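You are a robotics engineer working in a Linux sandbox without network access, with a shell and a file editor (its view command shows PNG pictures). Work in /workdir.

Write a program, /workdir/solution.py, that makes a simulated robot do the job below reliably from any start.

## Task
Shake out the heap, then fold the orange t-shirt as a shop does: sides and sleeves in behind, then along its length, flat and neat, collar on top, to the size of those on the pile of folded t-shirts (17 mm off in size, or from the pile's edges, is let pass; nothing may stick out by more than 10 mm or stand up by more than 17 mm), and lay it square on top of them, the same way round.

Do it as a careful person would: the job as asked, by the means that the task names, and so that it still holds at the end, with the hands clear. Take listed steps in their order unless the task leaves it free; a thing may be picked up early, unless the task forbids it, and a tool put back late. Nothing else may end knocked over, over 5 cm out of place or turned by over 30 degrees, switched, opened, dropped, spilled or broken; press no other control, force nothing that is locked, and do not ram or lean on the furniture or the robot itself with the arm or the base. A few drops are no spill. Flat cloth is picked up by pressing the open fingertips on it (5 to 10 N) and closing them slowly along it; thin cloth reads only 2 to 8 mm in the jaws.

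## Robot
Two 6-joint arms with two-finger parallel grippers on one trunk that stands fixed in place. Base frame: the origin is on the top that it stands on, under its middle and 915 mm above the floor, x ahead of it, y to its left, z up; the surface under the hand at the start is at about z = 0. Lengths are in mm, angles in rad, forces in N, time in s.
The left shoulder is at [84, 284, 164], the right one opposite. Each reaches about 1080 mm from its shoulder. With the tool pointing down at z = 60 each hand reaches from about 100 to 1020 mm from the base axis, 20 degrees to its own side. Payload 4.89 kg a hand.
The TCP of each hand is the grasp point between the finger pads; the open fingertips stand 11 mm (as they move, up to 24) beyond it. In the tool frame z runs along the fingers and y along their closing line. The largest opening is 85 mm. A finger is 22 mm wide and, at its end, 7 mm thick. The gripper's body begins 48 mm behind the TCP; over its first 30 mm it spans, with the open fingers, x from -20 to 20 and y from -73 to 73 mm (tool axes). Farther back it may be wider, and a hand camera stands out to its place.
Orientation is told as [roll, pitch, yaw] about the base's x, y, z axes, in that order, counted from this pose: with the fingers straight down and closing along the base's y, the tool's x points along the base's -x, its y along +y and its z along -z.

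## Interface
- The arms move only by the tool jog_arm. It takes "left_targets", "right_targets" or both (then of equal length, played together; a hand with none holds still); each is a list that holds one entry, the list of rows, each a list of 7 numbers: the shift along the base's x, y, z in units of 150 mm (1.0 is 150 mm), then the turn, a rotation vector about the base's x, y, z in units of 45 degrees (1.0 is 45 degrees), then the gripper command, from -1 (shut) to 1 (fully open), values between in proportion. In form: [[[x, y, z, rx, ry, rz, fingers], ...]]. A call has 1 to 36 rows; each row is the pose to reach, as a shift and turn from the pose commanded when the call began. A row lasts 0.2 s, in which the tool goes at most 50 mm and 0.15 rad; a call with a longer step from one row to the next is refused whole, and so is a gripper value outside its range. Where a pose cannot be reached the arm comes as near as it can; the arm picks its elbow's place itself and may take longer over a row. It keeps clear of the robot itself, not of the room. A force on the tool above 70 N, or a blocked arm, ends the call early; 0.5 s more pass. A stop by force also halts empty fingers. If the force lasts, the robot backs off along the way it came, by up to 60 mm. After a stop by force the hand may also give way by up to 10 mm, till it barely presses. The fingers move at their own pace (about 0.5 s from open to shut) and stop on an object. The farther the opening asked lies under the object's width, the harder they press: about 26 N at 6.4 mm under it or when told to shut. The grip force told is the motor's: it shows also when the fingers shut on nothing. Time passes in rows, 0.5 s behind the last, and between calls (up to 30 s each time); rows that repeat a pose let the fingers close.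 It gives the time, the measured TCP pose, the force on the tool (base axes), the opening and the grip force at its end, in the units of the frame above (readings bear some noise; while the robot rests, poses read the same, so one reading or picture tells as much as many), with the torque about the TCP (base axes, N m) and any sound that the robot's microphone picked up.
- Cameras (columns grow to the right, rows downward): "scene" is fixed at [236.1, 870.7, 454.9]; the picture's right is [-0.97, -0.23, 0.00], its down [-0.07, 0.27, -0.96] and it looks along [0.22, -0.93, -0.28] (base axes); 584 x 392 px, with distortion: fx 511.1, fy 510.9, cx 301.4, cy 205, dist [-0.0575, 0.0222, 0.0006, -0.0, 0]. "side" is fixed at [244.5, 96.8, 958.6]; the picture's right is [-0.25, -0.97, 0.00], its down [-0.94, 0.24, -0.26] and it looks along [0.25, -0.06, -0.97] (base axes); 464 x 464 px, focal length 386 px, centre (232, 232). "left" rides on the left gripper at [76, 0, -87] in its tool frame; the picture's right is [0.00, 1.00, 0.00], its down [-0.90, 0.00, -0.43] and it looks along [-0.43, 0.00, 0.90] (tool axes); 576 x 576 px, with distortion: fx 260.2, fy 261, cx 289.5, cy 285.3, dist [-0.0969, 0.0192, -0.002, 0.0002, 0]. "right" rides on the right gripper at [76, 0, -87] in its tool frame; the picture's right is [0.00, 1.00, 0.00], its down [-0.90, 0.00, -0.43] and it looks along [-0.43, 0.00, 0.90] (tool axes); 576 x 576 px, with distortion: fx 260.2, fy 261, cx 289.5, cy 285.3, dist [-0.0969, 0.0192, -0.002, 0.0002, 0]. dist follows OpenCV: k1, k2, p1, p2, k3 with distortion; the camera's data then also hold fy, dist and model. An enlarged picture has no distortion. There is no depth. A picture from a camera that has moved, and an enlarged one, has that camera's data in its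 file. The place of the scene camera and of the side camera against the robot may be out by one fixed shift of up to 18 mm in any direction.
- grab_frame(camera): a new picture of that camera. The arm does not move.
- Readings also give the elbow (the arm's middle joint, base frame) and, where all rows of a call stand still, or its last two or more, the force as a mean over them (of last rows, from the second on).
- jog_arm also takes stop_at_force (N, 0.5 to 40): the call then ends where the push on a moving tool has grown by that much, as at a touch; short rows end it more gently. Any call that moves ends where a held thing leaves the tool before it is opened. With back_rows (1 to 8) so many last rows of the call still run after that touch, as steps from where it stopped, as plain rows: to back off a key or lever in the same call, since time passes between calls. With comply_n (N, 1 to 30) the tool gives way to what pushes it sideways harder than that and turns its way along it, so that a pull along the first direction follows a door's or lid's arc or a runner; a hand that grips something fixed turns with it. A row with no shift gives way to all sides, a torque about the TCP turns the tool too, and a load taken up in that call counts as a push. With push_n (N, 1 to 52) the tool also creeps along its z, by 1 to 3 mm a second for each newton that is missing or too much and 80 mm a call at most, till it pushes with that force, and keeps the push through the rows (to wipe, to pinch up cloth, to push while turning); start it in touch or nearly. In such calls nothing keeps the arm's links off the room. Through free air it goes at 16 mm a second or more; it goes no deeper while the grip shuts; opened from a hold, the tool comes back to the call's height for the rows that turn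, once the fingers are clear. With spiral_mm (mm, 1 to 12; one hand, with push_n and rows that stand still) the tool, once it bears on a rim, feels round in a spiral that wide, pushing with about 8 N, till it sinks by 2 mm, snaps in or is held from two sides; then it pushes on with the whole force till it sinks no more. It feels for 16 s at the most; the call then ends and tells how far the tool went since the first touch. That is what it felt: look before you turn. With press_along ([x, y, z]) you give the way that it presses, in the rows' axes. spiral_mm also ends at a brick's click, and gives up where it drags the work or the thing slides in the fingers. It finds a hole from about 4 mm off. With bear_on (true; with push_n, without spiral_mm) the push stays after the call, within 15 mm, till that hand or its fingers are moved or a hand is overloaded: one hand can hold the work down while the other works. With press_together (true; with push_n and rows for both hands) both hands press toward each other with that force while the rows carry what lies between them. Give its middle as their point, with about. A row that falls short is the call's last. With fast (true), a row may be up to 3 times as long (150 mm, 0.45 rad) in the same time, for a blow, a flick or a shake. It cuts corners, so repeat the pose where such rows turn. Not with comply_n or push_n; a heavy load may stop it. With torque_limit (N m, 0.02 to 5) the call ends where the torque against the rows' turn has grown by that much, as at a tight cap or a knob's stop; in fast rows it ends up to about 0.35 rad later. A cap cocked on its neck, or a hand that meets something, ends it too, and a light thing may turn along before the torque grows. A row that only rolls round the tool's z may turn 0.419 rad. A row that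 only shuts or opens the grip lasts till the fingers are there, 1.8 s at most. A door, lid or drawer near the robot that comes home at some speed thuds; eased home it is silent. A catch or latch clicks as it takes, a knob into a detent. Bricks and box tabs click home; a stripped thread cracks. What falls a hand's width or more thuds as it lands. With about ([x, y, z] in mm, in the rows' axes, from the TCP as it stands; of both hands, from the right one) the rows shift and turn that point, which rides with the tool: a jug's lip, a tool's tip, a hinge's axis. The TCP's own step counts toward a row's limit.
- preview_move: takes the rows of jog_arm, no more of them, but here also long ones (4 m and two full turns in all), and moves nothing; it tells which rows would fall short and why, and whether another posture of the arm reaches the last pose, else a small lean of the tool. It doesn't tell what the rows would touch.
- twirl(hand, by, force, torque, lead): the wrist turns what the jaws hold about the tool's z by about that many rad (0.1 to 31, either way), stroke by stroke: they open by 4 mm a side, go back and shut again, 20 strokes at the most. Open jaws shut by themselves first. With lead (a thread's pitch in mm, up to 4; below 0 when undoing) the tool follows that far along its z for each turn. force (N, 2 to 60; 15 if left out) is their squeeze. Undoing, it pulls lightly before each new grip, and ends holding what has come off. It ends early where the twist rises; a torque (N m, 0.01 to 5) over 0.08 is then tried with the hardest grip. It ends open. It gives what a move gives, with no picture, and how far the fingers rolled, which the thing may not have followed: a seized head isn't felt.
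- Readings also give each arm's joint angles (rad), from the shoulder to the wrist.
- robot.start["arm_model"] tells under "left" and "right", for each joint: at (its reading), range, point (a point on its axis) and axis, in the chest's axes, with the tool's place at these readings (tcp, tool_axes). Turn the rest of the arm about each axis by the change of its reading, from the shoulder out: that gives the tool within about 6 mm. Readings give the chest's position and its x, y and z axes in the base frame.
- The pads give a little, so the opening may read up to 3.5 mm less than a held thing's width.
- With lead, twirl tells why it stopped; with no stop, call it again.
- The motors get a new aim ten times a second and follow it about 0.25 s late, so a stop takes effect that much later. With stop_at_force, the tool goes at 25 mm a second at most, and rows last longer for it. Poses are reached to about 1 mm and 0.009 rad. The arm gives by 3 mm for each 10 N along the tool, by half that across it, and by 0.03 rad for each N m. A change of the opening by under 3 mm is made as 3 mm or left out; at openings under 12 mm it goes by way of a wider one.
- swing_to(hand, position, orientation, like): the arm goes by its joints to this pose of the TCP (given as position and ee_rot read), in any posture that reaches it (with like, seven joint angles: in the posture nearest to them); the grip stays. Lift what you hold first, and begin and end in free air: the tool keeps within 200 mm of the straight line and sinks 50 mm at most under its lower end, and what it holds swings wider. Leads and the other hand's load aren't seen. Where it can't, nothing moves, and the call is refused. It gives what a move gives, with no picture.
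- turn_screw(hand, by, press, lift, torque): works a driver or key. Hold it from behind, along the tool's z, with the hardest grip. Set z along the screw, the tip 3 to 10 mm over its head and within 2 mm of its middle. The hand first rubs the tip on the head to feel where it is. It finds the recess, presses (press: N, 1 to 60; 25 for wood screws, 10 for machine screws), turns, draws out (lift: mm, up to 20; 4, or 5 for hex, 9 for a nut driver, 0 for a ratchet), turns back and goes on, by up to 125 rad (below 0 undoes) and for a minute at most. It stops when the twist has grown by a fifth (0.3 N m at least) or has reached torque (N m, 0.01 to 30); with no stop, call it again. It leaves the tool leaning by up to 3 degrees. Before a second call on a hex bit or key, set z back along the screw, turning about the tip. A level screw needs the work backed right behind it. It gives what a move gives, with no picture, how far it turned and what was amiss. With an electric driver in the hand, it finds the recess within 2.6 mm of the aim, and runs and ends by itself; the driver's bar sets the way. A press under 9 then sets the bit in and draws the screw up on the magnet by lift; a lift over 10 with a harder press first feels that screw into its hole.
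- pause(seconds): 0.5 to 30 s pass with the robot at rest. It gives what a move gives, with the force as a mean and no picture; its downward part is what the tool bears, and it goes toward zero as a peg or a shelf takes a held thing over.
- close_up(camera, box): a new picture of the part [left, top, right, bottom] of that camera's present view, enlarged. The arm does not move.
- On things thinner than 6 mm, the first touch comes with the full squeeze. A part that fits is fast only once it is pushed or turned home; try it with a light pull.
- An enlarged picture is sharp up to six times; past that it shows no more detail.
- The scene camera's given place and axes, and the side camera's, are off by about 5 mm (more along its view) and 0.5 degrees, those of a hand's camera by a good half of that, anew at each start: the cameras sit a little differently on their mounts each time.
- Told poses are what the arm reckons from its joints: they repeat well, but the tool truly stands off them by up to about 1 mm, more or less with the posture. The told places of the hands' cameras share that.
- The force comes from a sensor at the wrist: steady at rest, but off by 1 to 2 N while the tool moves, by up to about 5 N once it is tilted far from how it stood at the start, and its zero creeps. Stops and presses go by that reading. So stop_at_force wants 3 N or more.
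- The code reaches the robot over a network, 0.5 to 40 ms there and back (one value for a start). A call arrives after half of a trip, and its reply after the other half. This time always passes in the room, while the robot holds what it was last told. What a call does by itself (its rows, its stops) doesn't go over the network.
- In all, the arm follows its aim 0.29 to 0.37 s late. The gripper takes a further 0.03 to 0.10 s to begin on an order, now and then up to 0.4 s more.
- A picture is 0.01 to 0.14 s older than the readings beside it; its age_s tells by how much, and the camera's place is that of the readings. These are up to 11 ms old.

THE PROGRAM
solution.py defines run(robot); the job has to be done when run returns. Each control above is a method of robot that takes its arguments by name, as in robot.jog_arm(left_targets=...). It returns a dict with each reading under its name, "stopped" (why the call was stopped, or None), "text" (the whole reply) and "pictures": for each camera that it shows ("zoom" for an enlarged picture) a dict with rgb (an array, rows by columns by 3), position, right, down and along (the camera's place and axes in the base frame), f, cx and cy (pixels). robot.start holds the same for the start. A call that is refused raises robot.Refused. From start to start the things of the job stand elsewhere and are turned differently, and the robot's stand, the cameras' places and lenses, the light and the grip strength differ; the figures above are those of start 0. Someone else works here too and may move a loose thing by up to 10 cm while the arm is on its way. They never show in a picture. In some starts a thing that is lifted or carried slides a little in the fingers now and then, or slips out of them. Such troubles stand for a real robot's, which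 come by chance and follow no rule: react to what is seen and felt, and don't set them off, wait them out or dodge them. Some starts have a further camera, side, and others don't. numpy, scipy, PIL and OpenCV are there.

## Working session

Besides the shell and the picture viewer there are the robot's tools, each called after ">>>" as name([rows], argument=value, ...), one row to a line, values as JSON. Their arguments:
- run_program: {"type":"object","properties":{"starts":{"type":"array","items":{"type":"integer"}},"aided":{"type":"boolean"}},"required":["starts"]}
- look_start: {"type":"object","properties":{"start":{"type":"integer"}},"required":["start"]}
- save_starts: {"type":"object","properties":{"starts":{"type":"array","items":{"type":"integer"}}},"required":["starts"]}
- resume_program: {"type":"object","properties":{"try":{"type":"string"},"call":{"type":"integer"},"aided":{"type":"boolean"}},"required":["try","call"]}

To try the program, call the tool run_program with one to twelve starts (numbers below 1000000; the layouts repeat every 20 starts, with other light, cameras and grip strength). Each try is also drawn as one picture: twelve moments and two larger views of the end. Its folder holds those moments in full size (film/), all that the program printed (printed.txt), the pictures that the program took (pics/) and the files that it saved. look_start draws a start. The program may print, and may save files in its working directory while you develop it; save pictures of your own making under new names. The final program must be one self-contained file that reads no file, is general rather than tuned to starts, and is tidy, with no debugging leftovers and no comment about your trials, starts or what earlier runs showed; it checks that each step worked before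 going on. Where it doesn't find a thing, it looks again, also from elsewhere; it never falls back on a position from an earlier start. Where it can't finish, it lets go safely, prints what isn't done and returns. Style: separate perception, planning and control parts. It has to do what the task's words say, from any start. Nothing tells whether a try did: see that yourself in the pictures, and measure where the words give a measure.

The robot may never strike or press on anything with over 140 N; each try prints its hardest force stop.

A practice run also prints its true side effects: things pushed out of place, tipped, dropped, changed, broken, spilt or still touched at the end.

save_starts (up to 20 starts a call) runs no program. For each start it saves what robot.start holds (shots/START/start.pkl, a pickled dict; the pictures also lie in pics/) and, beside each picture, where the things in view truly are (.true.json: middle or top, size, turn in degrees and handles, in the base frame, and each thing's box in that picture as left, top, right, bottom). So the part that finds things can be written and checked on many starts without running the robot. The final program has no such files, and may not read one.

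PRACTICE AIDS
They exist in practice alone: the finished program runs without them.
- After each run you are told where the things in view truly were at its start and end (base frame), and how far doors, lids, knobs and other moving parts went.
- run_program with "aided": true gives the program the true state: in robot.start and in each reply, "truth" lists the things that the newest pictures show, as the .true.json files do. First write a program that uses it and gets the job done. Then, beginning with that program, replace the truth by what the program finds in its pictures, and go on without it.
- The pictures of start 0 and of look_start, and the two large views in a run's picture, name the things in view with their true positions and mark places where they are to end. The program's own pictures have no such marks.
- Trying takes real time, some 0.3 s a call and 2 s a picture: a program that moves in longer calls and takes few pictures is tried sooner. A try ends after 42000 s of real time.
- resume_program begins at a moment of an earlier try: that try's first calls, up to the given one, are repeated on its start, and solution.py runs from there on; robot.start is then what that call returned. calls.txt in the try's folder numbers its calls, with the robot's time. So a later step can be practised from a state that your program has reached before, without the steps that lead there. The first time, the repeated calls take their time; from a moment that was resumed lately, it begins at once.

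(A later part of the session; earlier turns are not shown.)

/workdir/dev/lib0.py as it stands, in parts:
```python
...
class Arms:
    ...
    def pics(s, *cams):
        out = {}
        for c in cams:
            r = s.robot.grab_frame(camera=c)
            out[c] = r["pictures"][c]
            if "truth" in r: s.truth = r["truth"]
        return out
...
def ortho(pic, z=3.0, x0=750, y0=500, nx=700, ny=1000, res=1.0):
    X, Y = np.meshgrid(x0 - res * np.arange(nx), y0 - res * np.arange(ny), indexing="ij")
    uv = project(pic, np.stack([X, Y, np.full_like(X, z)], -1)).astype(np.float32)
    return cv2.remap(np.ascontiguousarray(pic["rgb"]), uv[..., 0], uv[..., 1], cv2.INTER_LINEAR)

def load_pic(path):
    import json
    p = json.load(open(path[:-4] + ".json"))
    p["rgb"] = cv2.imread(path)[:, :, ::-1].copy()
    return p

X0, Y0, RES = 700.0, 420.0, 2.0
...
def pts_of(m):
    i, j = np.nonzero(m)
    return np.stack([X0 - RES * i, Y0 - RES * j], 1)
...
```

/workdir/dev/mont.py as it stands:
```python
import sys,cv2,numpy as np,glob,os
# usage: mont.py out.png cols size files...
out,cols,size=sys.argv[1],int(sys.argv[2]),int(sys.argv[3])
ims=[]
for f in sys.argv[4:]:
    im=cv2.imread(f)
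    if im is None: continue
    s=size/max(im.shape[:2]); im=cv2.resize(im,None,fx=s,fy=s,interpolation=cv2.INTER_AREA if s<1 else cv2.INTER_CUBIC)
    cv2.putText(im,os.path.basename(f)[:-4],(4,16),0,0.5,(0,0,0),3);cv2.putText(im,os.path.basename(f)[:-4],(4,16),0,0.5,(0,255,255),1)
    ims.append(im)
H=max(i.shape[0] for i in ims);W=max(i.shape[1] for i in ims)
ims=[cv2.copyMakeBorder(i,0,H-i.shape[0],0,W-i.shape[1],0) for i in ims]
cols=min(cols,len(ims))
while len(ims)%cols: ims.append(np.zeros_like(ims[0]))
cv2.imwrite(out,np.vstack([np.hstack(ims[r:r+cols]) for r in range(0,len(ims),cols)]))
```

```bash
cd /workdir; for d in runs/004*; do echo == $d; cat $d/log.txt; done
```

```text
== runs/004_start0
    truth [[402, 73, 1], [352, 53, 2], [242, 70, 1], [398, 138, 1]] neck [329.0, 81.0, 56.0] open 0.18 top 117.0
    tip [246.  32.] len 134.0 dir [0.53 0.85]
[pinched] t=8.1 real=73 
    L [380 330 450] F[0.1, -0.4, 0.2] w85.2 g0.0 R [261  53  29] F[1.7, -0.2, 15.0] w7.6 g14.2
[shaken] t=12.7 real=160 
    L [380 330 450] F[0.2, -0.4, 0.1] w85.2 g0.1 R [330 120 640] F[-1.1, 0.4, -1.6] w6.4 g11.7
    truth [[363, 129, 200], [321, 222, 371], [338, 148, 622], [406, 154, 227]] neck [358.0, 83.0, 467.0] open 0.1 top 654.0
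[laid] t=16.1 real=226 
    L [380 330 450] F[-0.1, -0.4, -0.2] w85.2 g0.1 R [ 330 -330   70] F[0.3, 0.8, -0.3] w6.0 g9.8
    truth [[305, 63, 11], [320, -64, 37], [337, -320, 38], [375, 11, 1]] neck [297.0, -196.0, 2.0] open 0.37 top 66.0
    tip [292.  58.] len 390.0 dir [ 0.22 -0.98]
[pinched] t=27.7 real=356 
    L [298  34  26] F[0.3, 0.3, 11.2] w4.0 g9.7 R [ 380 -330  450] F[-0.4, 0.3, 0.0] w85.2 g0.0
[shaken] t=32.2 real=413 
    L [ 329 -120  640] F[-1.7, -0.2, 0.6] w3.6 g9.5 R [ 380 -330  450] F[-0.2, 0.5, 0.4] w85.2 g0.1
    truth [[334, -107, 606], [274, -165, 372], [303, -147, 152], [391, -140, 293]] neck [350.0, -157.0, 194.0] open 0.12 top 632.0
[laid] t=35.8 real=460 
    L [329 330  70] F[0.0, -0.6, -0.3] w3.6 g8.9 R [ 380 -330  450] F[-0.1, 0.2, 0.3] w85.2 g0.1
    truth [[297, 336, 48], [257, 123, 2], [304, -131, 11], [430, 97, 10]] neck [376.0, -68.0, 2.0] open 0.41 top 63.0
    tip [ 300. -126.] len 457.0 dir [0.49 0.87]
[pinched] t=41.1 real=538 
    L [330 330  70] F[0.1, -0.6, -0.3] w3.6 g8.8 R [ 312 -104   26] F[-0.1, -0.1, 8.7] w3.6 g25.5
[both up] t=43.5 real=579 
    L [330 219 450] F[0.2, -0.8, -0.4] w3.6 g8.9 R [ 331 -219  450] F[-0.3, 1.1, -0.7] w3.6 g26.1
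    truth [[297, 224, 428], [318, 30, 238], [302, -221, 432], [359, 89, 122]] neck [359.0, -148.0, 217.0] open 0.16 top 443.0
[stretch] t=44.9 real=601 
    L [330 234 449] F[0.0, -2.2, -0.4] w4.0 g9.4 R [ 330 -234  450] F[-0.2, 2.6, -0.1] w3.6 g25.9
    truth [[297, 239, 427], [319, 29, 258], [301, -236, 432], [366, 91, 137]] neck [355.0, -146.0, 224.0] open 0.16 top 443.0
[end] t=50.1 real=670 
    L [380 200 480] F[-0.3, -0.2, -0.3] w85.2 g0.1 R [ 381 -200  481] F[0.2, 0.3, 0.1] w85.2 g0.0
    truth [[168, 249, 2], [324, 37, 2], [169, -243, 4], [485, 105, 13]] neck [402.0, -138.0, 2.0] open 0.68 top 32.0
== runs/004_start2
    truth [[350, 156, 1], [358, 84, 1], [256, 28, 1], [431, 132, 1]] neck [332.0, -7.0, 5.0] open 0.21 top 111.0
    tip [238.  22.] len 139.0 dir [1.   0.09]
[pinched] t=7.1 real=49 
    L [380 330 450] F[0.3, 0.9, -0.6] w85.0 g0.0 R [264  25  26] F[-0.3, -0.6, 8.9] w4.9 g29.9
[shaken] t=12.5 real=140 
    L [380 330 450] F[-0.3, 0.1, -0.8] w85.0 g0.1 R [331 120 639] F[0.5, -0.9, -2.4] w4.9 g29.4
    truth [[394, 209, 199], [313, 231, 362], [336, 128, 621], [319, 131, 210]] neck [274.0, 119.0, 435.0] open 0.1 top 651.0
[laid] t=16.1 real=193 
    L [381 330 450] F[-0.6, 0.3, 0.0] w85.0 g0.0 R [ 330 -330   70] F[0.2, 0.6, 0.5] w4.9 g29.2
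    truth [[480, 95, 7], [430, -51, 22], [323, -329, 49], [310, 67, 1]] neck [287.0, -142.0, 2.0] open 0.4 top 65.0
    tip [478.  86.] len 442.0 dir [-0.33 -0.94]
[pinched] t=22.9 real=255 
    L [471  63  26] F[-1.2, -0.3, 7.9] w4.5 g34.1 R [ 380 -330  450] F[0.0, 0.0, 0.0] w84.7 g0.0
[shaken] t=28.3 real=335 
    L [ 331 -120  640] F[0.2, 1.2, -0.1] w4.5 g33.5 R [ 380 -330  450] F[0.4, -0.6, 0.1] w84.7 g0.1
    truth [[330, -105, 610], [304, -82, 426], [411, -196, 187], [383, -63, 331]] neck [339.0, -142.0, 229.0] open 0.1 top 649.0
[laid] t=31.7 real=385 
    L [329 328  70] F[-0.3, 0.2, -0.2] w4.5 g33.6 R [ 380 -330  450] F[0.7, -0.4, 0.5] w84.7 g0.1
    truth [[297, 331, 56], [244, 143, 2], [443, -120, 2], [391, 132, 1]] neck [326.0, -60.0, 2.0] open 0.4 top 66.0
    tip [ 444. -126.] len 470.0 dir [-0.42  0.91]
[pinched] t=46.2 real=614 
    L [330 329  70] F[0.0, 0.3, -0.1] w4.5 g33.5 R [ 435 -104   26] F[1.7, -1.3, 8.2] w4.5 g13.8
[both up] t=50.0 real=680 
    L [330 224 450] F[-0.3, -0.6, -0.7] w4.5 g34.1 R [ 330 -224  450] F[0.5, 1.2, -0.3] w4.5 g13.7
    truth [[298, 226, 436], [318, 51, 274], [318, -223, 429], [336, 106, 136]] neck [342.0, -133.0, 226.0] open 0.17 top 445.0
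[stretch] t=51.9 real=710 
    L [330 238 450] F[-0.2, -3.6, -0.6] w4.5 g34.9 R [ 330 -239  450] F[0.5, 3.4, 0.2] w3.5 g41.8
    truth [[298, 240, 436], [317, 51, 296], [317, -238, 430], [344, 103, 147]] neck [347.0, -134.0, 238.0] open 0.16 top 445.0
[end] t=57.0 real=779 
    L [384 200 483] F[-0.1, 0.1, -0.4] w85.0 g0.1 R [ 384 -200  483] F[0.0, -1.0, -0.4] w85.0 g0.1
    truth [[187, 273, 2], [300, 66, 1], [240, -223, 12], [486, 107, 4]] neck [384.0, -127.0, 2.0] open 0.62 top 35.0
== runs/004_start4
    truth [[288, 87, 1], [338, 107, 2], [448, 89, 1], [292, 22, 1]] neck [362.0, 79.0, 56.0] open 0.18 top 117.0
    tip [276.  -8.] len 135.0 dir [0.73 0.68]
[pinched] t=6.1 real=82 
    L [379 330 450] F[0.5, 0.7, 0.3] w85.1 g0.2 R [295  10  29] F[-0.3, -0.3, 17.3] w8.7 g41.0
[shaken] t=10.6 real=213 
    L [380 330 449] F[0.1, 0.3, 0.0] w85.1 g0.0 R [330 120 640] F[-0.9, 0.8, -2.9] w8.0 g38.3
    truth [[389, 122, 429], [384, 152, 401], [392, 182, 464], [347, 148, 623]] neck [377.0, 186.0, 629.0] open 0.1 top 678.0
[laid] t=14.1 real=290 
    L [380 330 450] F[0.2, 0.3, -0.1] w85.1 g0.2 R [ 330 -330   70] F[-0.6, 0.1, 0.1] w8.0 g38.2
    truth [[374, -191, 2], [367, -111, 2], [405, -127, 4], [341, -327, 34]] neck [404.0, -288.0, 26.0] open 0.23 top 100.0
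    tip [316. -74.] len 256.0 dir [ 0.15 -0.99]
[pinched] t=21.6 real=383 
    L [320 -99  28] F[-1.4, 0.5, 12.4] w5.3 g25.6 R [ 380 -330  450] F[0.0, -0.1, 0.3] w85.1 g0.0
[shaken] t=26.2 real=442 
    L [ 330 -120  640] F[-0.6, 1.6, -2.3] w5.3 g25.5 R [ 380 -330  450] F[-0.2, 0.1, 0.4] w85.1 g0.1
    truth [[398, -110, 559], [365, -131, 574], [418, -136, 317], [312, -146, 257]] neck [414.0, -168.0, 284.0] open 0.12 top 650.0
[laid] t=29.8 real=497 
    L [329 330  70] F[0.1, 0.1, 0.4] w4.9 g24.5 R [ 380 -330  450] F[-0.4, -0.4, 0.1] w85.1 g0.1
    truth [[371, 276, 1], [326, 290, 7], [429, 81, 1], [307, 32, 1]] neck [398.0, -16.0, 2.0] open 0.35 top 68.0
    tip [410. -54.] len 392.0 dir [-0.56  0.83]
[pinched] t=35.0 real=579 
    L [329 330  70] F[0.0, -0.1, 0.4] w4.9 g24.9 R [398 -33  26] F[0.9, -1.0, 10.5] w3.4 g40.6
[both up] t=38.9 real=654 
    L [330 186 450] F[0.0, -1.0, -0.5] w4.9 g25.3 R [ 330 -186  450] F[-0.7, 1.8, -0.4] w3.4 g40.9
    truth [[346, 147, 253], [314, 187, 364], [391, -35, 201], [335, -171, 262]] neck [332.0, -187.0, 398.0] open 0.16 top 448.0
[stretch] t=40.3 real=684 
    L [330 201 450] F[0.1, -5.5, -0.2] w5.3 g25.5 R [ 330 -201  450] F[-0.3, 5.6, -0.3] w3.4 g40.7
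    truth [[348, 141, 264], [313, 194, 365], [385, -28, 216], [339, -167, 265]] neck [332.0, -196.0, 398.0] open 0.16 top 447.0
[end] t=45.8 real=765 
    L [380 201 479] F[-0.4, 0.1, -0.3] w85.1 g0.1 R [ 379 -200  480] F[-0.6, 0.3, -0.1] w85.1 g0.2
    truth [[359, 158, 9], [230, 195, 1], [424, -39, 10], [354, -175, 2]] neck [216.0, -190.0, 8.0] open 0.52 top 42.0
== runs/004_start7
    truth [[340, 4, 1], [332, 76, 1], [434, 132, 1], [259, 28, 1]] neck [358.0, 167.0, 5.0] open 0.21 top 111.0
    tip [236.  10.] len 147.0 dir [0.87 0.49]
[pinched] t=7.5 real=78 
    L [382 330 450] F[-0.1, 0.6, -0.3] w85.1 g0.1 R [258  22  27] F[1.2, 0.7, 11.4] w4.9 g32.0
[shaken] t=12.0 real=162 
    L [382 330 450] F[-0.2, 0.0, -0.4] w85.1 g0.1 R [330 120 640] F[1.4, 0.3, -1.4] w4.6 g31.2
    truth [[308, 154, 377], [404, 183, 227], [369, 157, 257], [337, 131, 632]] neck [287.0, 193.0, 461.0] open 0.12 top 654.0
[laid] t=15.6 real=226 
    L [382 331 450] F[-0.4, 0.1, 0.1] w85.1 g0.0 R [ 329 -330   70] F[0.5, 0.3, 0.5] w4.6 g32.3
    truth [[257, -108, 23], [406, -66, 1], [366, 7, 5], [334, -330, 54]] neck [322.0, -141.0, 25.0] open 0.35 top 72.0
    tip [378.   8.] len 341.0 dir [-0.11 -0.99]
[pinched] t=23.6 real=312 
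    L [377 -17  28] F[2.0, 0.1, 12.1] w5.3 g32.0 R [ 379 -330  450] F[0.1, 0.1, -0.1] w85.1 g0.1
[shaken] t=28.1 real=379 
    L [ 330 -119  640] F[0.6, -0.7, -0.8] w4.9 g31.9 R [ 379 -330  450] F[-0.2, -0.2, 0.3] w85.1 g0.0
    truth [[278, -150, 230], [290, -113, 387], [331, -120, 614], [367, -197, 243]] neck [260.0, -193.0, 448.0] open 0.12 top 650.0
[laid] t=31.5 real=435 
    L [329 330  70] F[-0.1, -0.2, 0.2] w4.9 g31.9 R [ 380 -330  450] F[-0.2, -0.3, 0.6] w85.1 g0.0
    truth [[268, -2, 2], [264, 132, 13], [312, 329, 50], [422, -36, 8]] neck [401.0, 132.0, 38.0] open 0.36 top 71.0
    tip [426. -46.] len 388.0 dir [-0.14  0.99]
[pinched] t=36.9 real=539 
    L [330 330  70] F[0.1, -0.3, -0.1] w4.9 g31.9 R [423 -22  26] F[0.4, 0.1, 9.3] w4.2 g31.2
[both up] t=40.2 real=659 
    L [330 183 450] F[-0.3, -0.3, -0.7] w4.9 g31.5 R [ 330 -184  450] F[0.0, 0.6, -0.1] w4.2 g31.9
    truth [[350, -92, 130], [332, 201, 166], [313, 182, 431], [316, -185, 437]] neck [329.0, 10.0, 312.0] open 0.15 top 451.0
[stretch] t=41.4 real=685 
    L [330 199 450] F[-0.3, -0.5, -0.9] w4.9 g31.2 R [ 330 -198  450] F[-0.3, 0.4, -0.2] w4.2 g31.7
    truth [[365, -97, 132], [360, 198, 174], [313, 198, 430], [315, -199, 437]] neck [327.0, 1.0, 321.0] open 0.16 top 452.0
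[end] t=46.6 real=760 
    L [380 200 480] F[-0.4, 0.2, -0.3] w85.1 g0.0 R [ 379 -201  480] F[0.2, 0.0, 0.5] w85.1 g0.2
    truth [[509, -111, 5], [473, 199, 3], [183, 200, 4], [181, -206, 7]] neck [292.0, 6.0, 2.0] open 0.66 top 40.0
```

```bash
cd /workdir && ls runs/004_start0/pics/*.png | xargs -n1 basename | tr '\n' ' '; cat > dev/orth.py <<'E'
import sys; sys.path.insert(0,'/workdir/dev')
from lib0 import *
out,cols,res=sys.argv[1],int(sys.argv[2]),float(sys.argv[3])
ims=[]
for f in sys.argv[4:]:
    o=ortho(load_pic(f),3.0,680,420,int(640/res),int(860/res),res)[:,:,::-1].copy()
    for x in range(100,700,100):
        for y in range(-400,500,100):
            cv2.circle(o,(int((420-y)/res),int((680-x)/res)),2 if (y or x!=300) else 4,(255,0,0),-1)
    cv2.putText(o,f.split('/')[-3]+' '+os.path.basename(f)[:-4],(4,16),0,0.5,(0,0,0),3);cv2.putText(o,f.split('/')[-3]+' '+os.path.basename(f)[:-4],(4,16),0,0.5,(0,255,255),1)
    ims.append(o)
cols=min(cols,len(ims))
while len(ims)%cols: ims.append(np.zeros_like(ims[0]))
cv2.imwrite(out,np.vstack([np.hstack(ims[r:r+cols]) for r in range(0,len(ims),cols)]))
E
F=""; for s in 0 2 4 7; do P=(runs/004_start$s/pics/*.png); F="$F ${P[7]} ${P[10]} ${P[16]}"; done; python3 dev/orth.py /tmp/m.png 3 1.7 $F
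```

```text
000_left.png 000_right.png 000_scene.png 000_side.png 002_right.png 006_right.png 008_left.png 011_left.png 016_left.png 018_right.png 021_right.png 025_right.png 027_left.png 028_scene.png 029_side.png 031_left.png 035_left.png 036_right.png 037_side.png 
```

View /tmp/m.png

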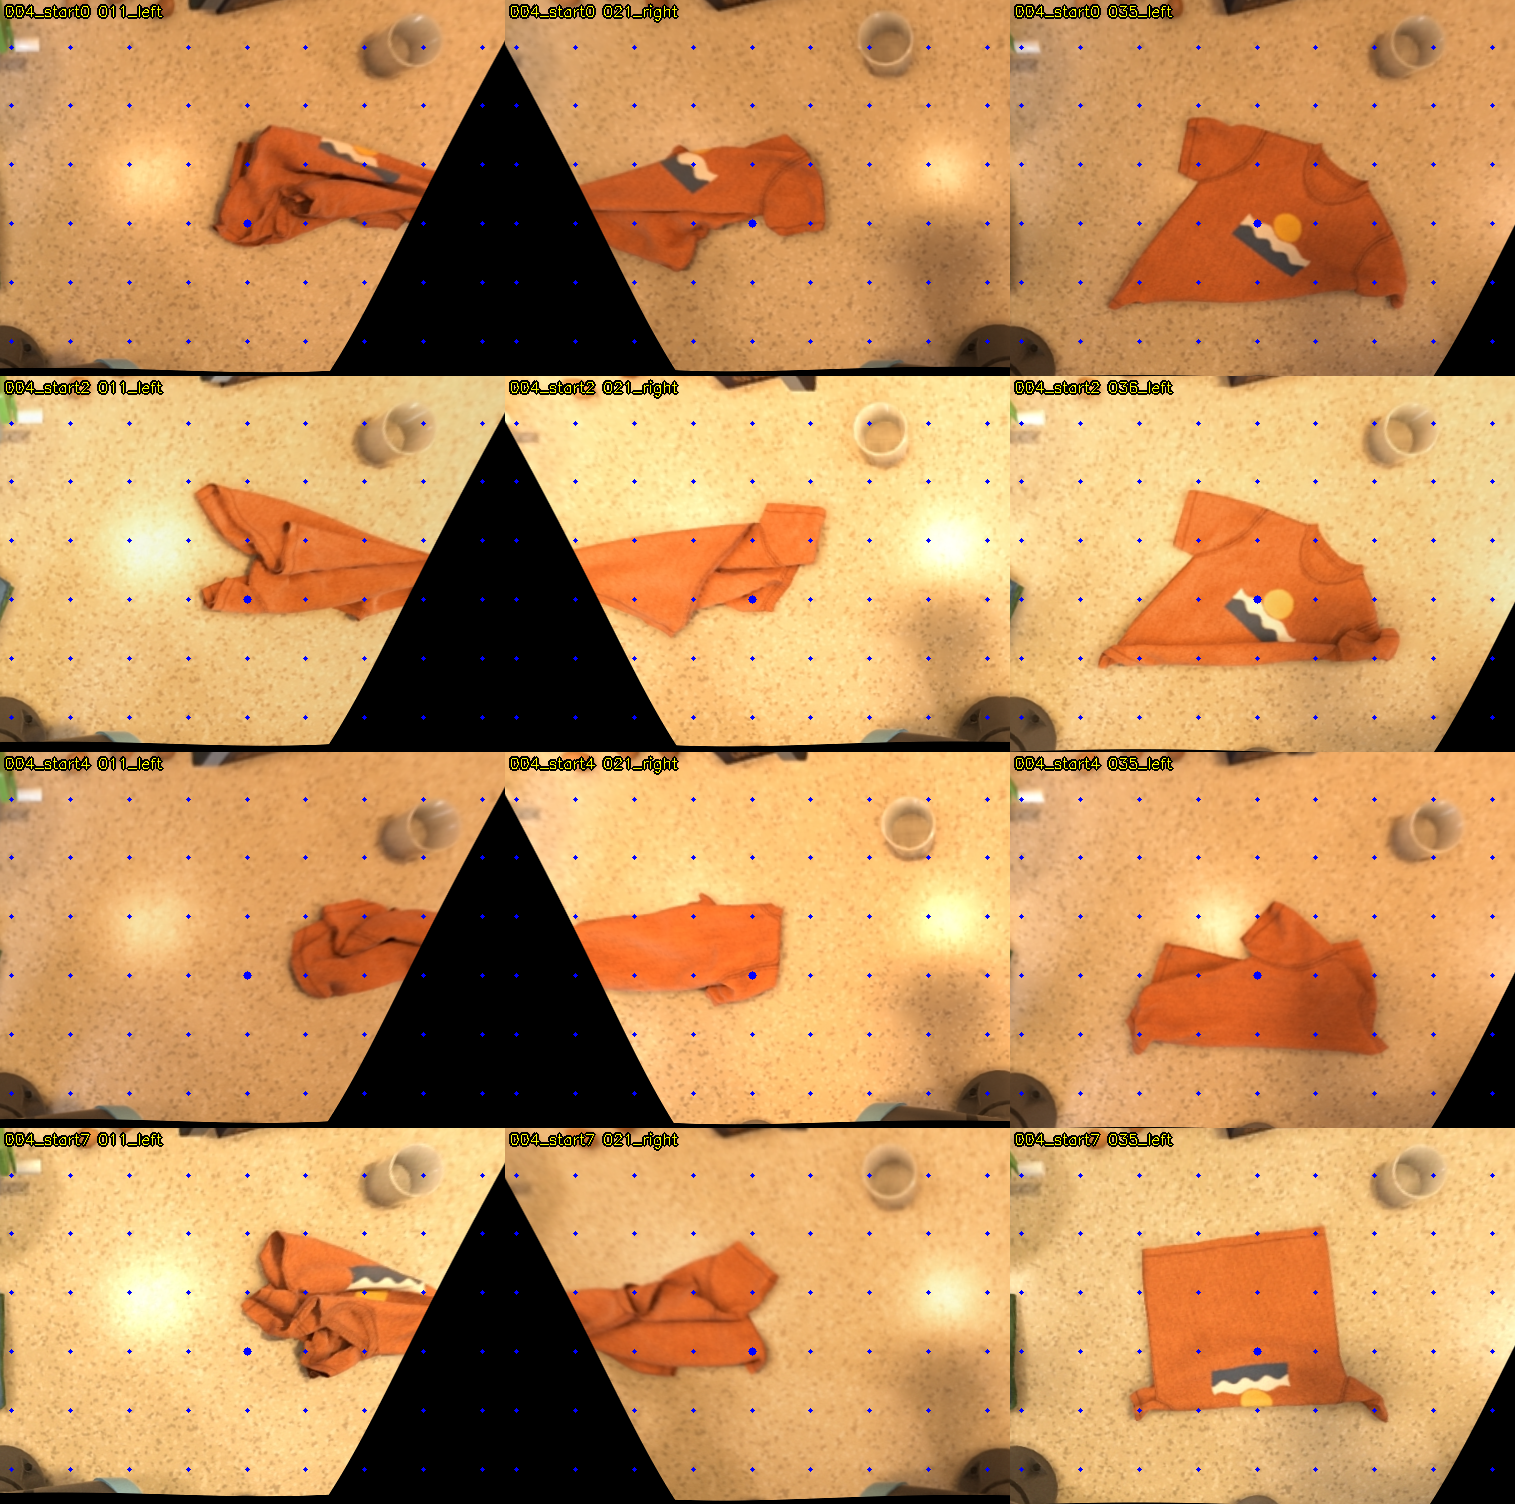

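```bash
cd /workdir
python3 - <<'E'
import sys; sys.path.insert(0,'dev')
from lib0 import *
ims=[]
for f in ('runs/004_start0/pics/036_right.png','runs/004_start0/pics/035_left.png','runs/004_start7/pics/035_left.png'):
    o=ortho(load_pic(f),3.0,540,290,400,580,1.0)[:,:,::-1].copy()
    m=(o[...,1]<0.58*o[...,2]).astype(np.uint8)
    c=max(cv2.findContours(m,0,1)[0],key=len)
    print(f,[(540-int(p[0][1]),290-int(p[0][0])) for p in cv2.approxPolyDP(c,2.5,True)])
    ims.append(cv2.resize(o,None,fx=1.5,fy=1.5,interpolation=cv2.INTER_CUBIC))
cv2.imwrite('/tmp/m.png',np.hstack([ims[0],ims[2]]))
E
```

```text
runs/004_start0/pics/036_right.png [(159, 275), (155, 272), (155, 263), (165, 242), (164, 206), (169, 173), (167, 18), (175, -56), (186, -115), (187, -147), (176, -167), (178, -212), (157, -219), (154, -231), (165, -240), (201, -244), (262, -229), (360, -177), (372, -176), (398, -131), (414, -114), (438, -97), (441, -68), (472, 29), (471, 63), (483, 91), (486, 117), (479, 134), (461, 131), (392, 149), (373, 112), (258, 206), (203, 241), (175, 266)]
runs/004_start0/pics/035_left.png [(158, 252), (155, 241), (165, 216), (170, 151), (168, 1), (185, -116), (188, -163), (182, -168), (177, -182), (178, -217), (174, -225), (160, -229), (157, -241), (164, -247), (190, -253), (213, -253), (269, -238), (326, -210), (359, -189), (372, -188), (375, -172), (392, -142), (411, -121), (427, -110), (436, -109), (435, -96), (466, 7), (469, 25), (466, 47), (479, 74), (480, 112), (471, 120), (389, 134), (374, 104), (369, 102), (238, 205), (167, 251)]
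runs/004_start7/pics/035_left.png [(511, -111), (502, -12), (472, 194), (408, 193), (247, 177), (240, 183), (238, 195), (226, 215), (185, 206), (186, 200), (203, 182), (201, 126), (209, 30), (227, 29), (230, 61), (226, 74), (230, 78), (265, 80), (271, 71), (278, 31), (284, -42), (280, -52), (243, -57), (240, -54), (241, -38), (231, -16), (219, -26), (210, -27), (212, -129), (217, -172), (210, -184), (189, -204), (183, -218), (196, -219), (224, -209), (254, -166), (257, -153), (277, -143), (351, -131), (459, -121)]
```

View /tmp/m.png

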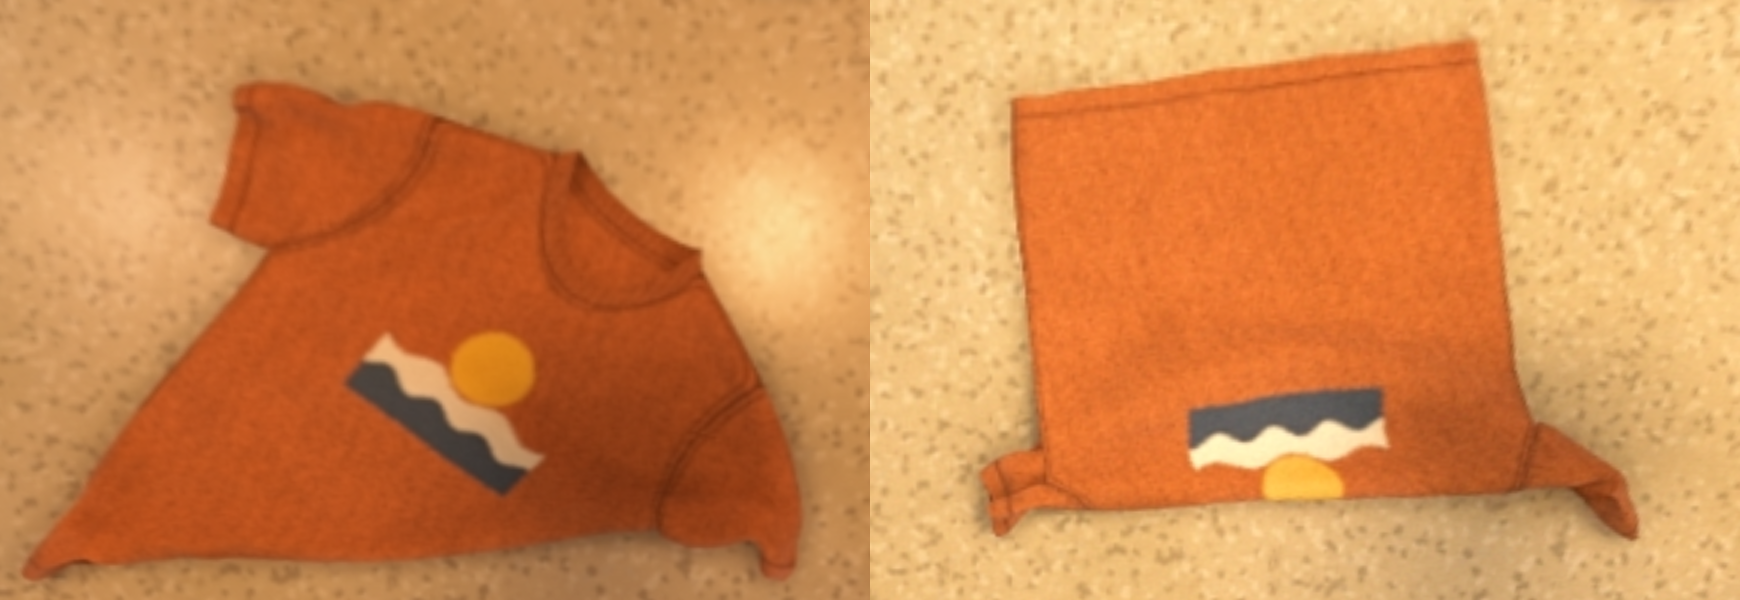

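```bash
cd /workdir && for s in 0 2 4 7; do awk '{printf "%s:%s%s ", $1, $2, substr($4,1,1)}' runs/004_start$s/calls.txt; echo; done; python3 dev/mont.py /tmp/m.png 4 400 runs/004_start0/pics/{006,016,025,027}*.png runs/004_start2/pics/{006,016,025,027}*.png;  ls runs/004_start2/pics/*.png | xargs -n1 basename | tr '\n' ' '
```

```text
1:2.2j 2:2.3g 3:4.7j 4:8.1j 5:8.1g 6:12.7j 7:12.7g 8:16.1j 9:16.1g 10:17.9j 11:19.7j 12:27.7j 13:27.7g 14:32.2j 15:32.2g 16:35.8j 17:35.8g 18:37.3j 19:41.1j 20:41.1g 21:43.5j 22:43.5g 23:43.6g 24:43.6g 25:44.9j 26:44.9g 27:47.8j 28:50.1j 29:50.1g 30:50.2g 31:50.2g 
1:2.4j 2:2.4g 3:3.9j 4:7.1j 5:7.1g 6:12.5j 7:12.5g 8:16.1j 9:16.1g 10:17.9j 11:19.6j 12:22.9j 13:22.9g 14:28.3j 15:28.3g 16:31.7j 17:31.7g 18:33.6j 19:46.2j 20:46.2g 21:50.0j 22:50.0g 23:50.0g 24:50.1g 25:51.9j 26:51.9g 27:54.8j 28:57.0j 29:57.0g 30:57.0g 31:57.0g 
1:1.2j 2:1.3g 3:2.8j 4:6.1j 5:6.1g 6:10.6j 7:10.7g 8:14.1j 9:14.2g 10:16.2j 11:18.1j 12:21.6j 13:21.7g 14:26.2j 15:26.2g 16:29.8j 17:29.9g 18:31.8j 19:35.0j 20:35.1g 21:38.9j 22:39.0g 23:39.0g 24:39.0g 25:40.3j 26:40.3g 27:43.2j 28:45.8j 29:45.9g 30:45.9g 31:46.0g 
1:1.9j 2:1.9g 3:3.4j 4:7.5j 5:7.5g 6:12.0j 7:12.0g 8:15.6j 9:15.6g 10:17.4j 11:19.9j 12:23.6j 13:23.6g 14:28.1j 15:28.1g 16:31.5j 17:31.5g 18:33.2j 19:36.9j 20:36.9g 21:40.2j 22:40.2g 23:40.2g 24:40.2g 25:41.4j 26:41.4g 27:44.4j 28:46.6j 29:46.6g 30:46.6g 31:46.7g 
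000_left.png 000_right.png 000_scene.png 000_side.png 002_right.png 006_right.png 009_left.png 011_left.png 016_left.png 019_right.png 021_right.png 026_right.png 028_left.png 029_scene.png 030_side.png 032_left.png 036_left.png 037_right.png 038_side.png [ WARN:0@0.119] global loadsave.cpp:275 findDecoder imread_('runs/004_start2/pics/025*.png'): can't open/read file: check file path/integrity
[ WARN:0@0.120] global loadsave.cpp:275 findDecoder imread_('runs/004_start2/pics/027*.png'): can't open/read file: check file path/integrity
```

View /tmp/m.png

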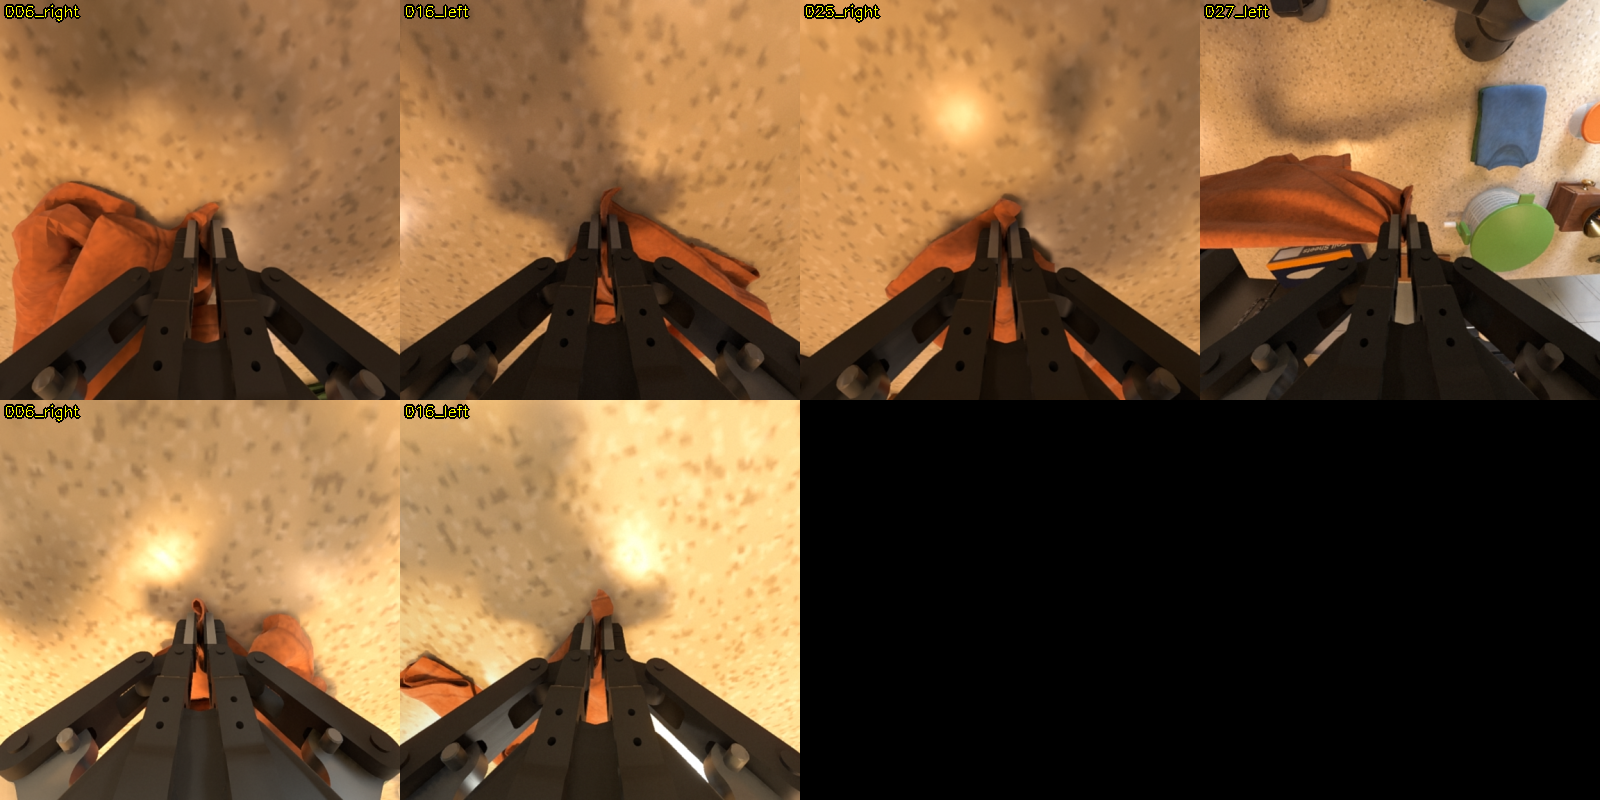

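```bash
cd /workdir && cat > dev/match.py <<'E'
from scipy.spatial import cKDTree
from scipy import ndimage as ndi

HALF = np.array([(157, -436), (159, -300), (165, -182), (208, -189), (252, -107), (138, -42), (51, 0), (30, -11)], float)
OUTLINE = np.vstack([HALF, HALF[::-1] * [-1, 1]])

def turn2(a):
    return np.array([[np.cos(a), -np.sin(a)], [np.sin(a), np.cos(a)]])

def resample(poly, step, span=2):
    """Evenly spaced points round a closed outline, counter-clockwise, with outward normals."""
    if cv2.contourArea(poly.astype(np.float32), True) < 0:
        poly = poly[::-1]
    ring = np.vstack([poly, poly[:1]])
    s = np.r_[0, np.cumsum(np.linalg.norm(np.diff(ring, axis=0), axis=1))]
    t = np.arange(0, s[-1] - step / 2, step)
    p = np.stack([np.interp(t, s, ring[:, k]) for k in (0, 1)], 1)
    d = np.roll(p, -span, 0) - np.roll(p, span, 0)
    d /= np.linalg.norm(d, axis=1, keepdims=True) + 1e-9
    return p, np.stack([d[:, 1], -d[:, 0]], 1)

EDGE, EDGE_N = resample(OUTLINE, 6.0)
_g = np.stack(np.meshgrid(np.arange(-258, 259, 4.0), np.arange(-438, 3, 4.0)), -1).reshape(-1, 2)
FABRIC = _g[[cv2.pointPolygonTest(OUTLINE.astype(np.float32), (float(u), float(v)), False) >= 0 for u, v in _g]]
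CHEST = (abs(FABRIC[:, 0]) < 80) & (FABRIC[:, 1] < -108) & (FABRIC[:, 1] > -236)

def cell(P, res=RES):
    return np.stack([(X0 - P[..., 0]) / res, (Y0 - P[..., 1]) / res], -1)

class Sil:
    """The shirt's silhouette on the counter."""
    def __init__(s, pics, z=4.0):
        ms, ps = [], []
        seen = 0
        for pic in pics:
            o = ortho(pic, z, X0, Y0, 330, 450, RES).astype(np.float32)
            r, g, b = o[..., 0], o[..., 1], o[..., 2]
            lit = r + g + b > 30
            m = (g < 0.59 * r) & (b < 0.34 * r) & lit
            pr = lit & (((b > 0.72 * r) & (g > 0.8 * r)) | ((b < 0.30 * r) & (g > 0.64 * r)))
            ms.append(m | ~lit); ps.append(pr); seen = seen | lit
        m = np.all(ms, 0) & seen
        m[:int((X0 - 645) / RES)] = False
        m = cv2.morphologyEx(m.astype(np.uint8), cv2.MORPH_OPEN, np.ones((2, 2), np.uint8))
        n, lab, st, _ = cv2.connectedComponentsWithStats(m)
        m = lab == 1 + np.argmax(st[1:, 4])
        closed = ndi.binary_fill_holes(ndi.distance_transform_edt(ndi.distance_transform_edt(~m) <= 30) > 30) | m
        pr = ndi.binary_opening(np.any(ps, 0) & closed & ~m, np.ones((3, 3)))
        m = ndi.binary_fill_holes(m | (closed & (ndi.distance_transform_edt(~pr) < 9) if pr.any() else m))
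        s.mask, s.rgb = m, o.astype(np.uint8)
        s.print = pts_of(pr)
        s.area = m.sum() * RES ** 2
        c = max(cv2.findContours(m.astype(np.uint8), cv2.RETR_EXTERNAL, cv2.CHAIN_APPROX_NONE)[0], key=len)[:, 0]
        c = ndi.gaussian_filter1d(np.stack([X0 - RES * c[:, 1], Y0 - RES * c[:, 0]], 1), 1.0, axis=0, mode="wrap")
        s.edge, s.normal = resample(c, 6.0)
        s.edge = s.edge + s.normal * RES / 2
        s.depth = (ndi.distance_transform_edt(m) - ndi.distance_transform_edt(~m)) * RES
    def inside(s, P):
        ij = np.clip(np.rint(cell(P)).astype(int), 0, np.array(s.mask.shape) - 1)
        return s.depth[ij[..., 0], ij[..., 1]]

class Lay:
    """The shirt's pattern placed on the counter and folded along straight lines."""
    def __init__(s, angle, shift, folds=()):
        s.angle, s.shift, s.folds = angle, shift, tuple(folds)
    def place(s, U):
        P = U @ turn2(s.angle).T + s.shift
        for n, d in s.folds:
            over = P @ n - d
            P = P - np.clip(2 * over - 6, 0, None)[..., None] * n
        return P

def pose_votes(sil, keep=40):
    a_s = np.arctan2(sil.normal[:, 1], sil.normal[:, 0])
    a_t = np.arctan2(EDGE_N[:, 1], EDGE_N[:, 0])
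    diff = a_s[:, None] - a_t[None]
    mid = sil.edge.mean(0)
    pivot = np.array([0, -210.0])
    angles = np.radians(np.arange(0, 360, 3))
    votes = np.zeros((len(angles), 100, 100), np.float32)
    for k, a in enumerate(angles):
        i, j = np.nonzero(np.cos(diff - a) > 0.97)
        t = np.rint((sil.edge[i] - (EDGE[j] - pivot) @ turn2(a).T - mid) / 6 + 50).astype(int)
        t = t[((t >= 0) & (t < 100)).all(1)]
        votes[k] = cv2.GaussianBlur(np.bincount(t[:, 0] * 100 + t[:, 1], minlength=10000).reshape(100, 100).astype(np.float32), (0, 0), 1.0)
    peak = np.argwhere((votes == ndi.maximum_filter(votes, (5, 9, 9), mode="wrap")) & (votes > 0.25 * votes.max()))
    peak = peak[np.argsort(-votes[tuple(peak.T)])[:keep]]
    return [(angles[k], mid + (np.array([i, j]) - 50) * 6 - turn2(angles[k]) @ pivot) for k, i, j in peak]

def settle(sil, tree, angle, shift):
    for reach in (16, 12, 9, 7, 6):
        R = turn2(angle)
        P, N = EDGE @ R.T + shift, EDGE_N @ R.T
        d, j = tree.query(P)
        ok = (d < reach) & ((N * sil.normal[j]).sum(1) > 0.8)
        if ok.sum() < 8:
            break
        c = P[ok].mean(0)
        q, n = P[ok] - c, sil.normal[j[ok]]
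        J = np.c_[n, (q[:, 0] * n[:, 1] - q[:, 1] * n[:, 0]) / 100]
        x = np.linalg.solve(J.T @ J + 0.5 * np.eye(3), J.T @ ((sil.edge[j[ok]] - P[ok]) * n).sum(1))
        angle, shift = angle + x[2] / 100, turn2(x[2] / 100) @ (shift - c) + c + x[:2]
    return angle, shift, int(ok.sum())

def straight_edges(sil):
    out = []
    e = sil.edge.astype(np.float32)
    for poly, eps, least in ((e, 9, 45), (cv2.convexHull(e, clockwise=False)[:, 0], 6, 70)):
        v = cv2.approxPolyDP(poly, eps, True)[:, 0]
        for a, b in zip(v, np.roll(v, -1, 0)):
            L = np.linalg.norm(b - a)
            if L > least:
                t = (b - a) / L
                n = np.array([t[1], -t[0]])
                along = (sil.edge - a) @ t
                near = sil.edge[(along > 0) & (along < L) & (abs((sil.edge - a) @ n) < 25) & (sil.normal @ n > 0.85)]
                if len(near) > 4:
                    vx, vy, x, y = cv2.fitLine(near.astype(np.float32), cv2.DIST_HUBER, 0, 0.01, 0.01)[:, 0]
                    n = np.array([vy, -vx]) * np.sign(vy * n[0] - vx * n[1])
                    d = n @ [x, y]
                    if not any(n @ m > 0.999 and abs((m - n) @ [x, y] - (k - d)) < 5 for m, k in out):
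                        out.append((n, d))
    return out

def fit(sil):
    tree = cKDTree(sil.edge)
    lines = straight_edges(sil)
    small = sil.mask[1::3, 1::3]
    def cells(P):
        ij = np.clip((cell(P + [1, 1], 3 * RES)).astype(int), 0, np.array(small.shape) - 1)
        return ij[:, 0] * small.shape[1] + ij[:, 1]
    flat, printed = small.ravel(), np.unique(cells(sil.print))
    def cost(lay):
        c = cells(lay.place(FABRIC))
        hit = np.zeros(flat.size, bool); hit[c] = True
        chest = np.zeros(flat.size, bool); chest[c[CHEST]] = True
        return 36.0 * (np.count_nonzero(hit != flat) + 3 * np.count_nonzero(~chest[printed])) + 1200 * len(lay.folds)
    poses = sorted((settle(sil, tree, *p) for p in pose_votes(sil)), key=lambda p: -p[2])
    found = []
    for angle, shift, matched in poses[:24]:
        lay = Lay(angle, shift); best = cost(lay)
        for _ in range(3):
            E = lay.place(EDGE)
            tries = [Lay(angle, shift, lay.folds + (l,)) for l in lines if (E @ l[0] - l[1]).max() > 18]
            costs = [cost(t) for t in tries]
            if not tries or min(costs) >= best:
                break
            lay, best = tries[int(np.argmin(costs))], min(costs)
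        lay.cost, lay.matched = best, matched * 6
        found.append(lay)
    return sorted(found, key=lambda l: l.cost - 3 * l.matched)

def draw(sil, lay=None, marks=(), text=""):
    im = cv2.resize(sil.rgb[:, :, ::-1], None, fx=1.25, fy=1.25)
    px = lambda P: tuple(np.rint(cell(np.asarray(P, float))[::-1] * 1.25).astype(int).tolist())
    for p in sil.edge: cv2.circle(im, px(p), 1, (255, 255, 255), -1)
    for p in sil.print[::6]: cv2.circle(im, px(p), 0, (255, 0, 255), -1)
    if lay is not None:
        for u, p in zip(EDGE, lay.place(EDGE)): cv2.circle(im, px(p), 1, (255, 0, 0) if u[1] < -430 else (0, 160, 0) if u[1] > -45 else (0, 0, 0), -1)
    for p in marks: cv2.circle(im, px(p), 6, (0, 255, 255), 2)
    cv2.putText(im, text, (4, 16), 0, 0.5, (0, 0, 0), 3); cv2.putText(im, text, (4, 16), 0, 0.5, (0, 255, 255), 1)
    return im
E
cat > /tmp/t1.py <<'E'
exec(open('/workdir/dev/lib0.py').read()+open('/workdir/dev/match.py').read())
import glob
ims=[]
for s in (0,2,4,7):
    P=sorted(glob.glob(f'/workdir/runs/004_start{s}/pics/*.png'))
    t=time.time(); sil=Sil([load_pic(P[16]),load_pic(P[17])]); t1=time.time(); f=fit(sil); print(s,round(t1-t,2),round(time.time()-t1,2),sil.area/(len(FABRIC)*16),[(int(l.cost),l.matched,len(l.folds),int(np.degrees(l.angle))) for l in f[:4]])
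    ims.append(np.vstack([draw(sil,l,text=f'{l.cost} {l.matched} {len(l.folds)}') for l in f[:2]]))
cv2.imwrite('/tmp/m.png',np.hstack([i[:,60:-60] for i in ims]))
E
python3 /tmp/t1.py
```

```text
0 0.11 0.46 0.6822143318269851 [(8940, 858, 1, 229), (20868, 384, 2, 82), (22260, 390, 1, 212), (22932, 378, 3, 294)]
2 0.09 0.43 0.6024854744996773 [(6744, 816, 1, 224), (12696, 312, 2, 136), (14244, 390, 2, 243), (18360, 258, 3, 162)]
4 0.09 0.57 0.486604260813428 [(12852, 414, 3, 164), (14868, 300, 3, 199), (14940, 312, 3, 17), (17244, 270, 3, 230)]
7 0.11 0.4 0.6362438132128255 [(11232, 792, 3, 96), (19332, 342, 3, 158), (19440, 366, 3, 34), (19188, 276, 3, 11)]
```

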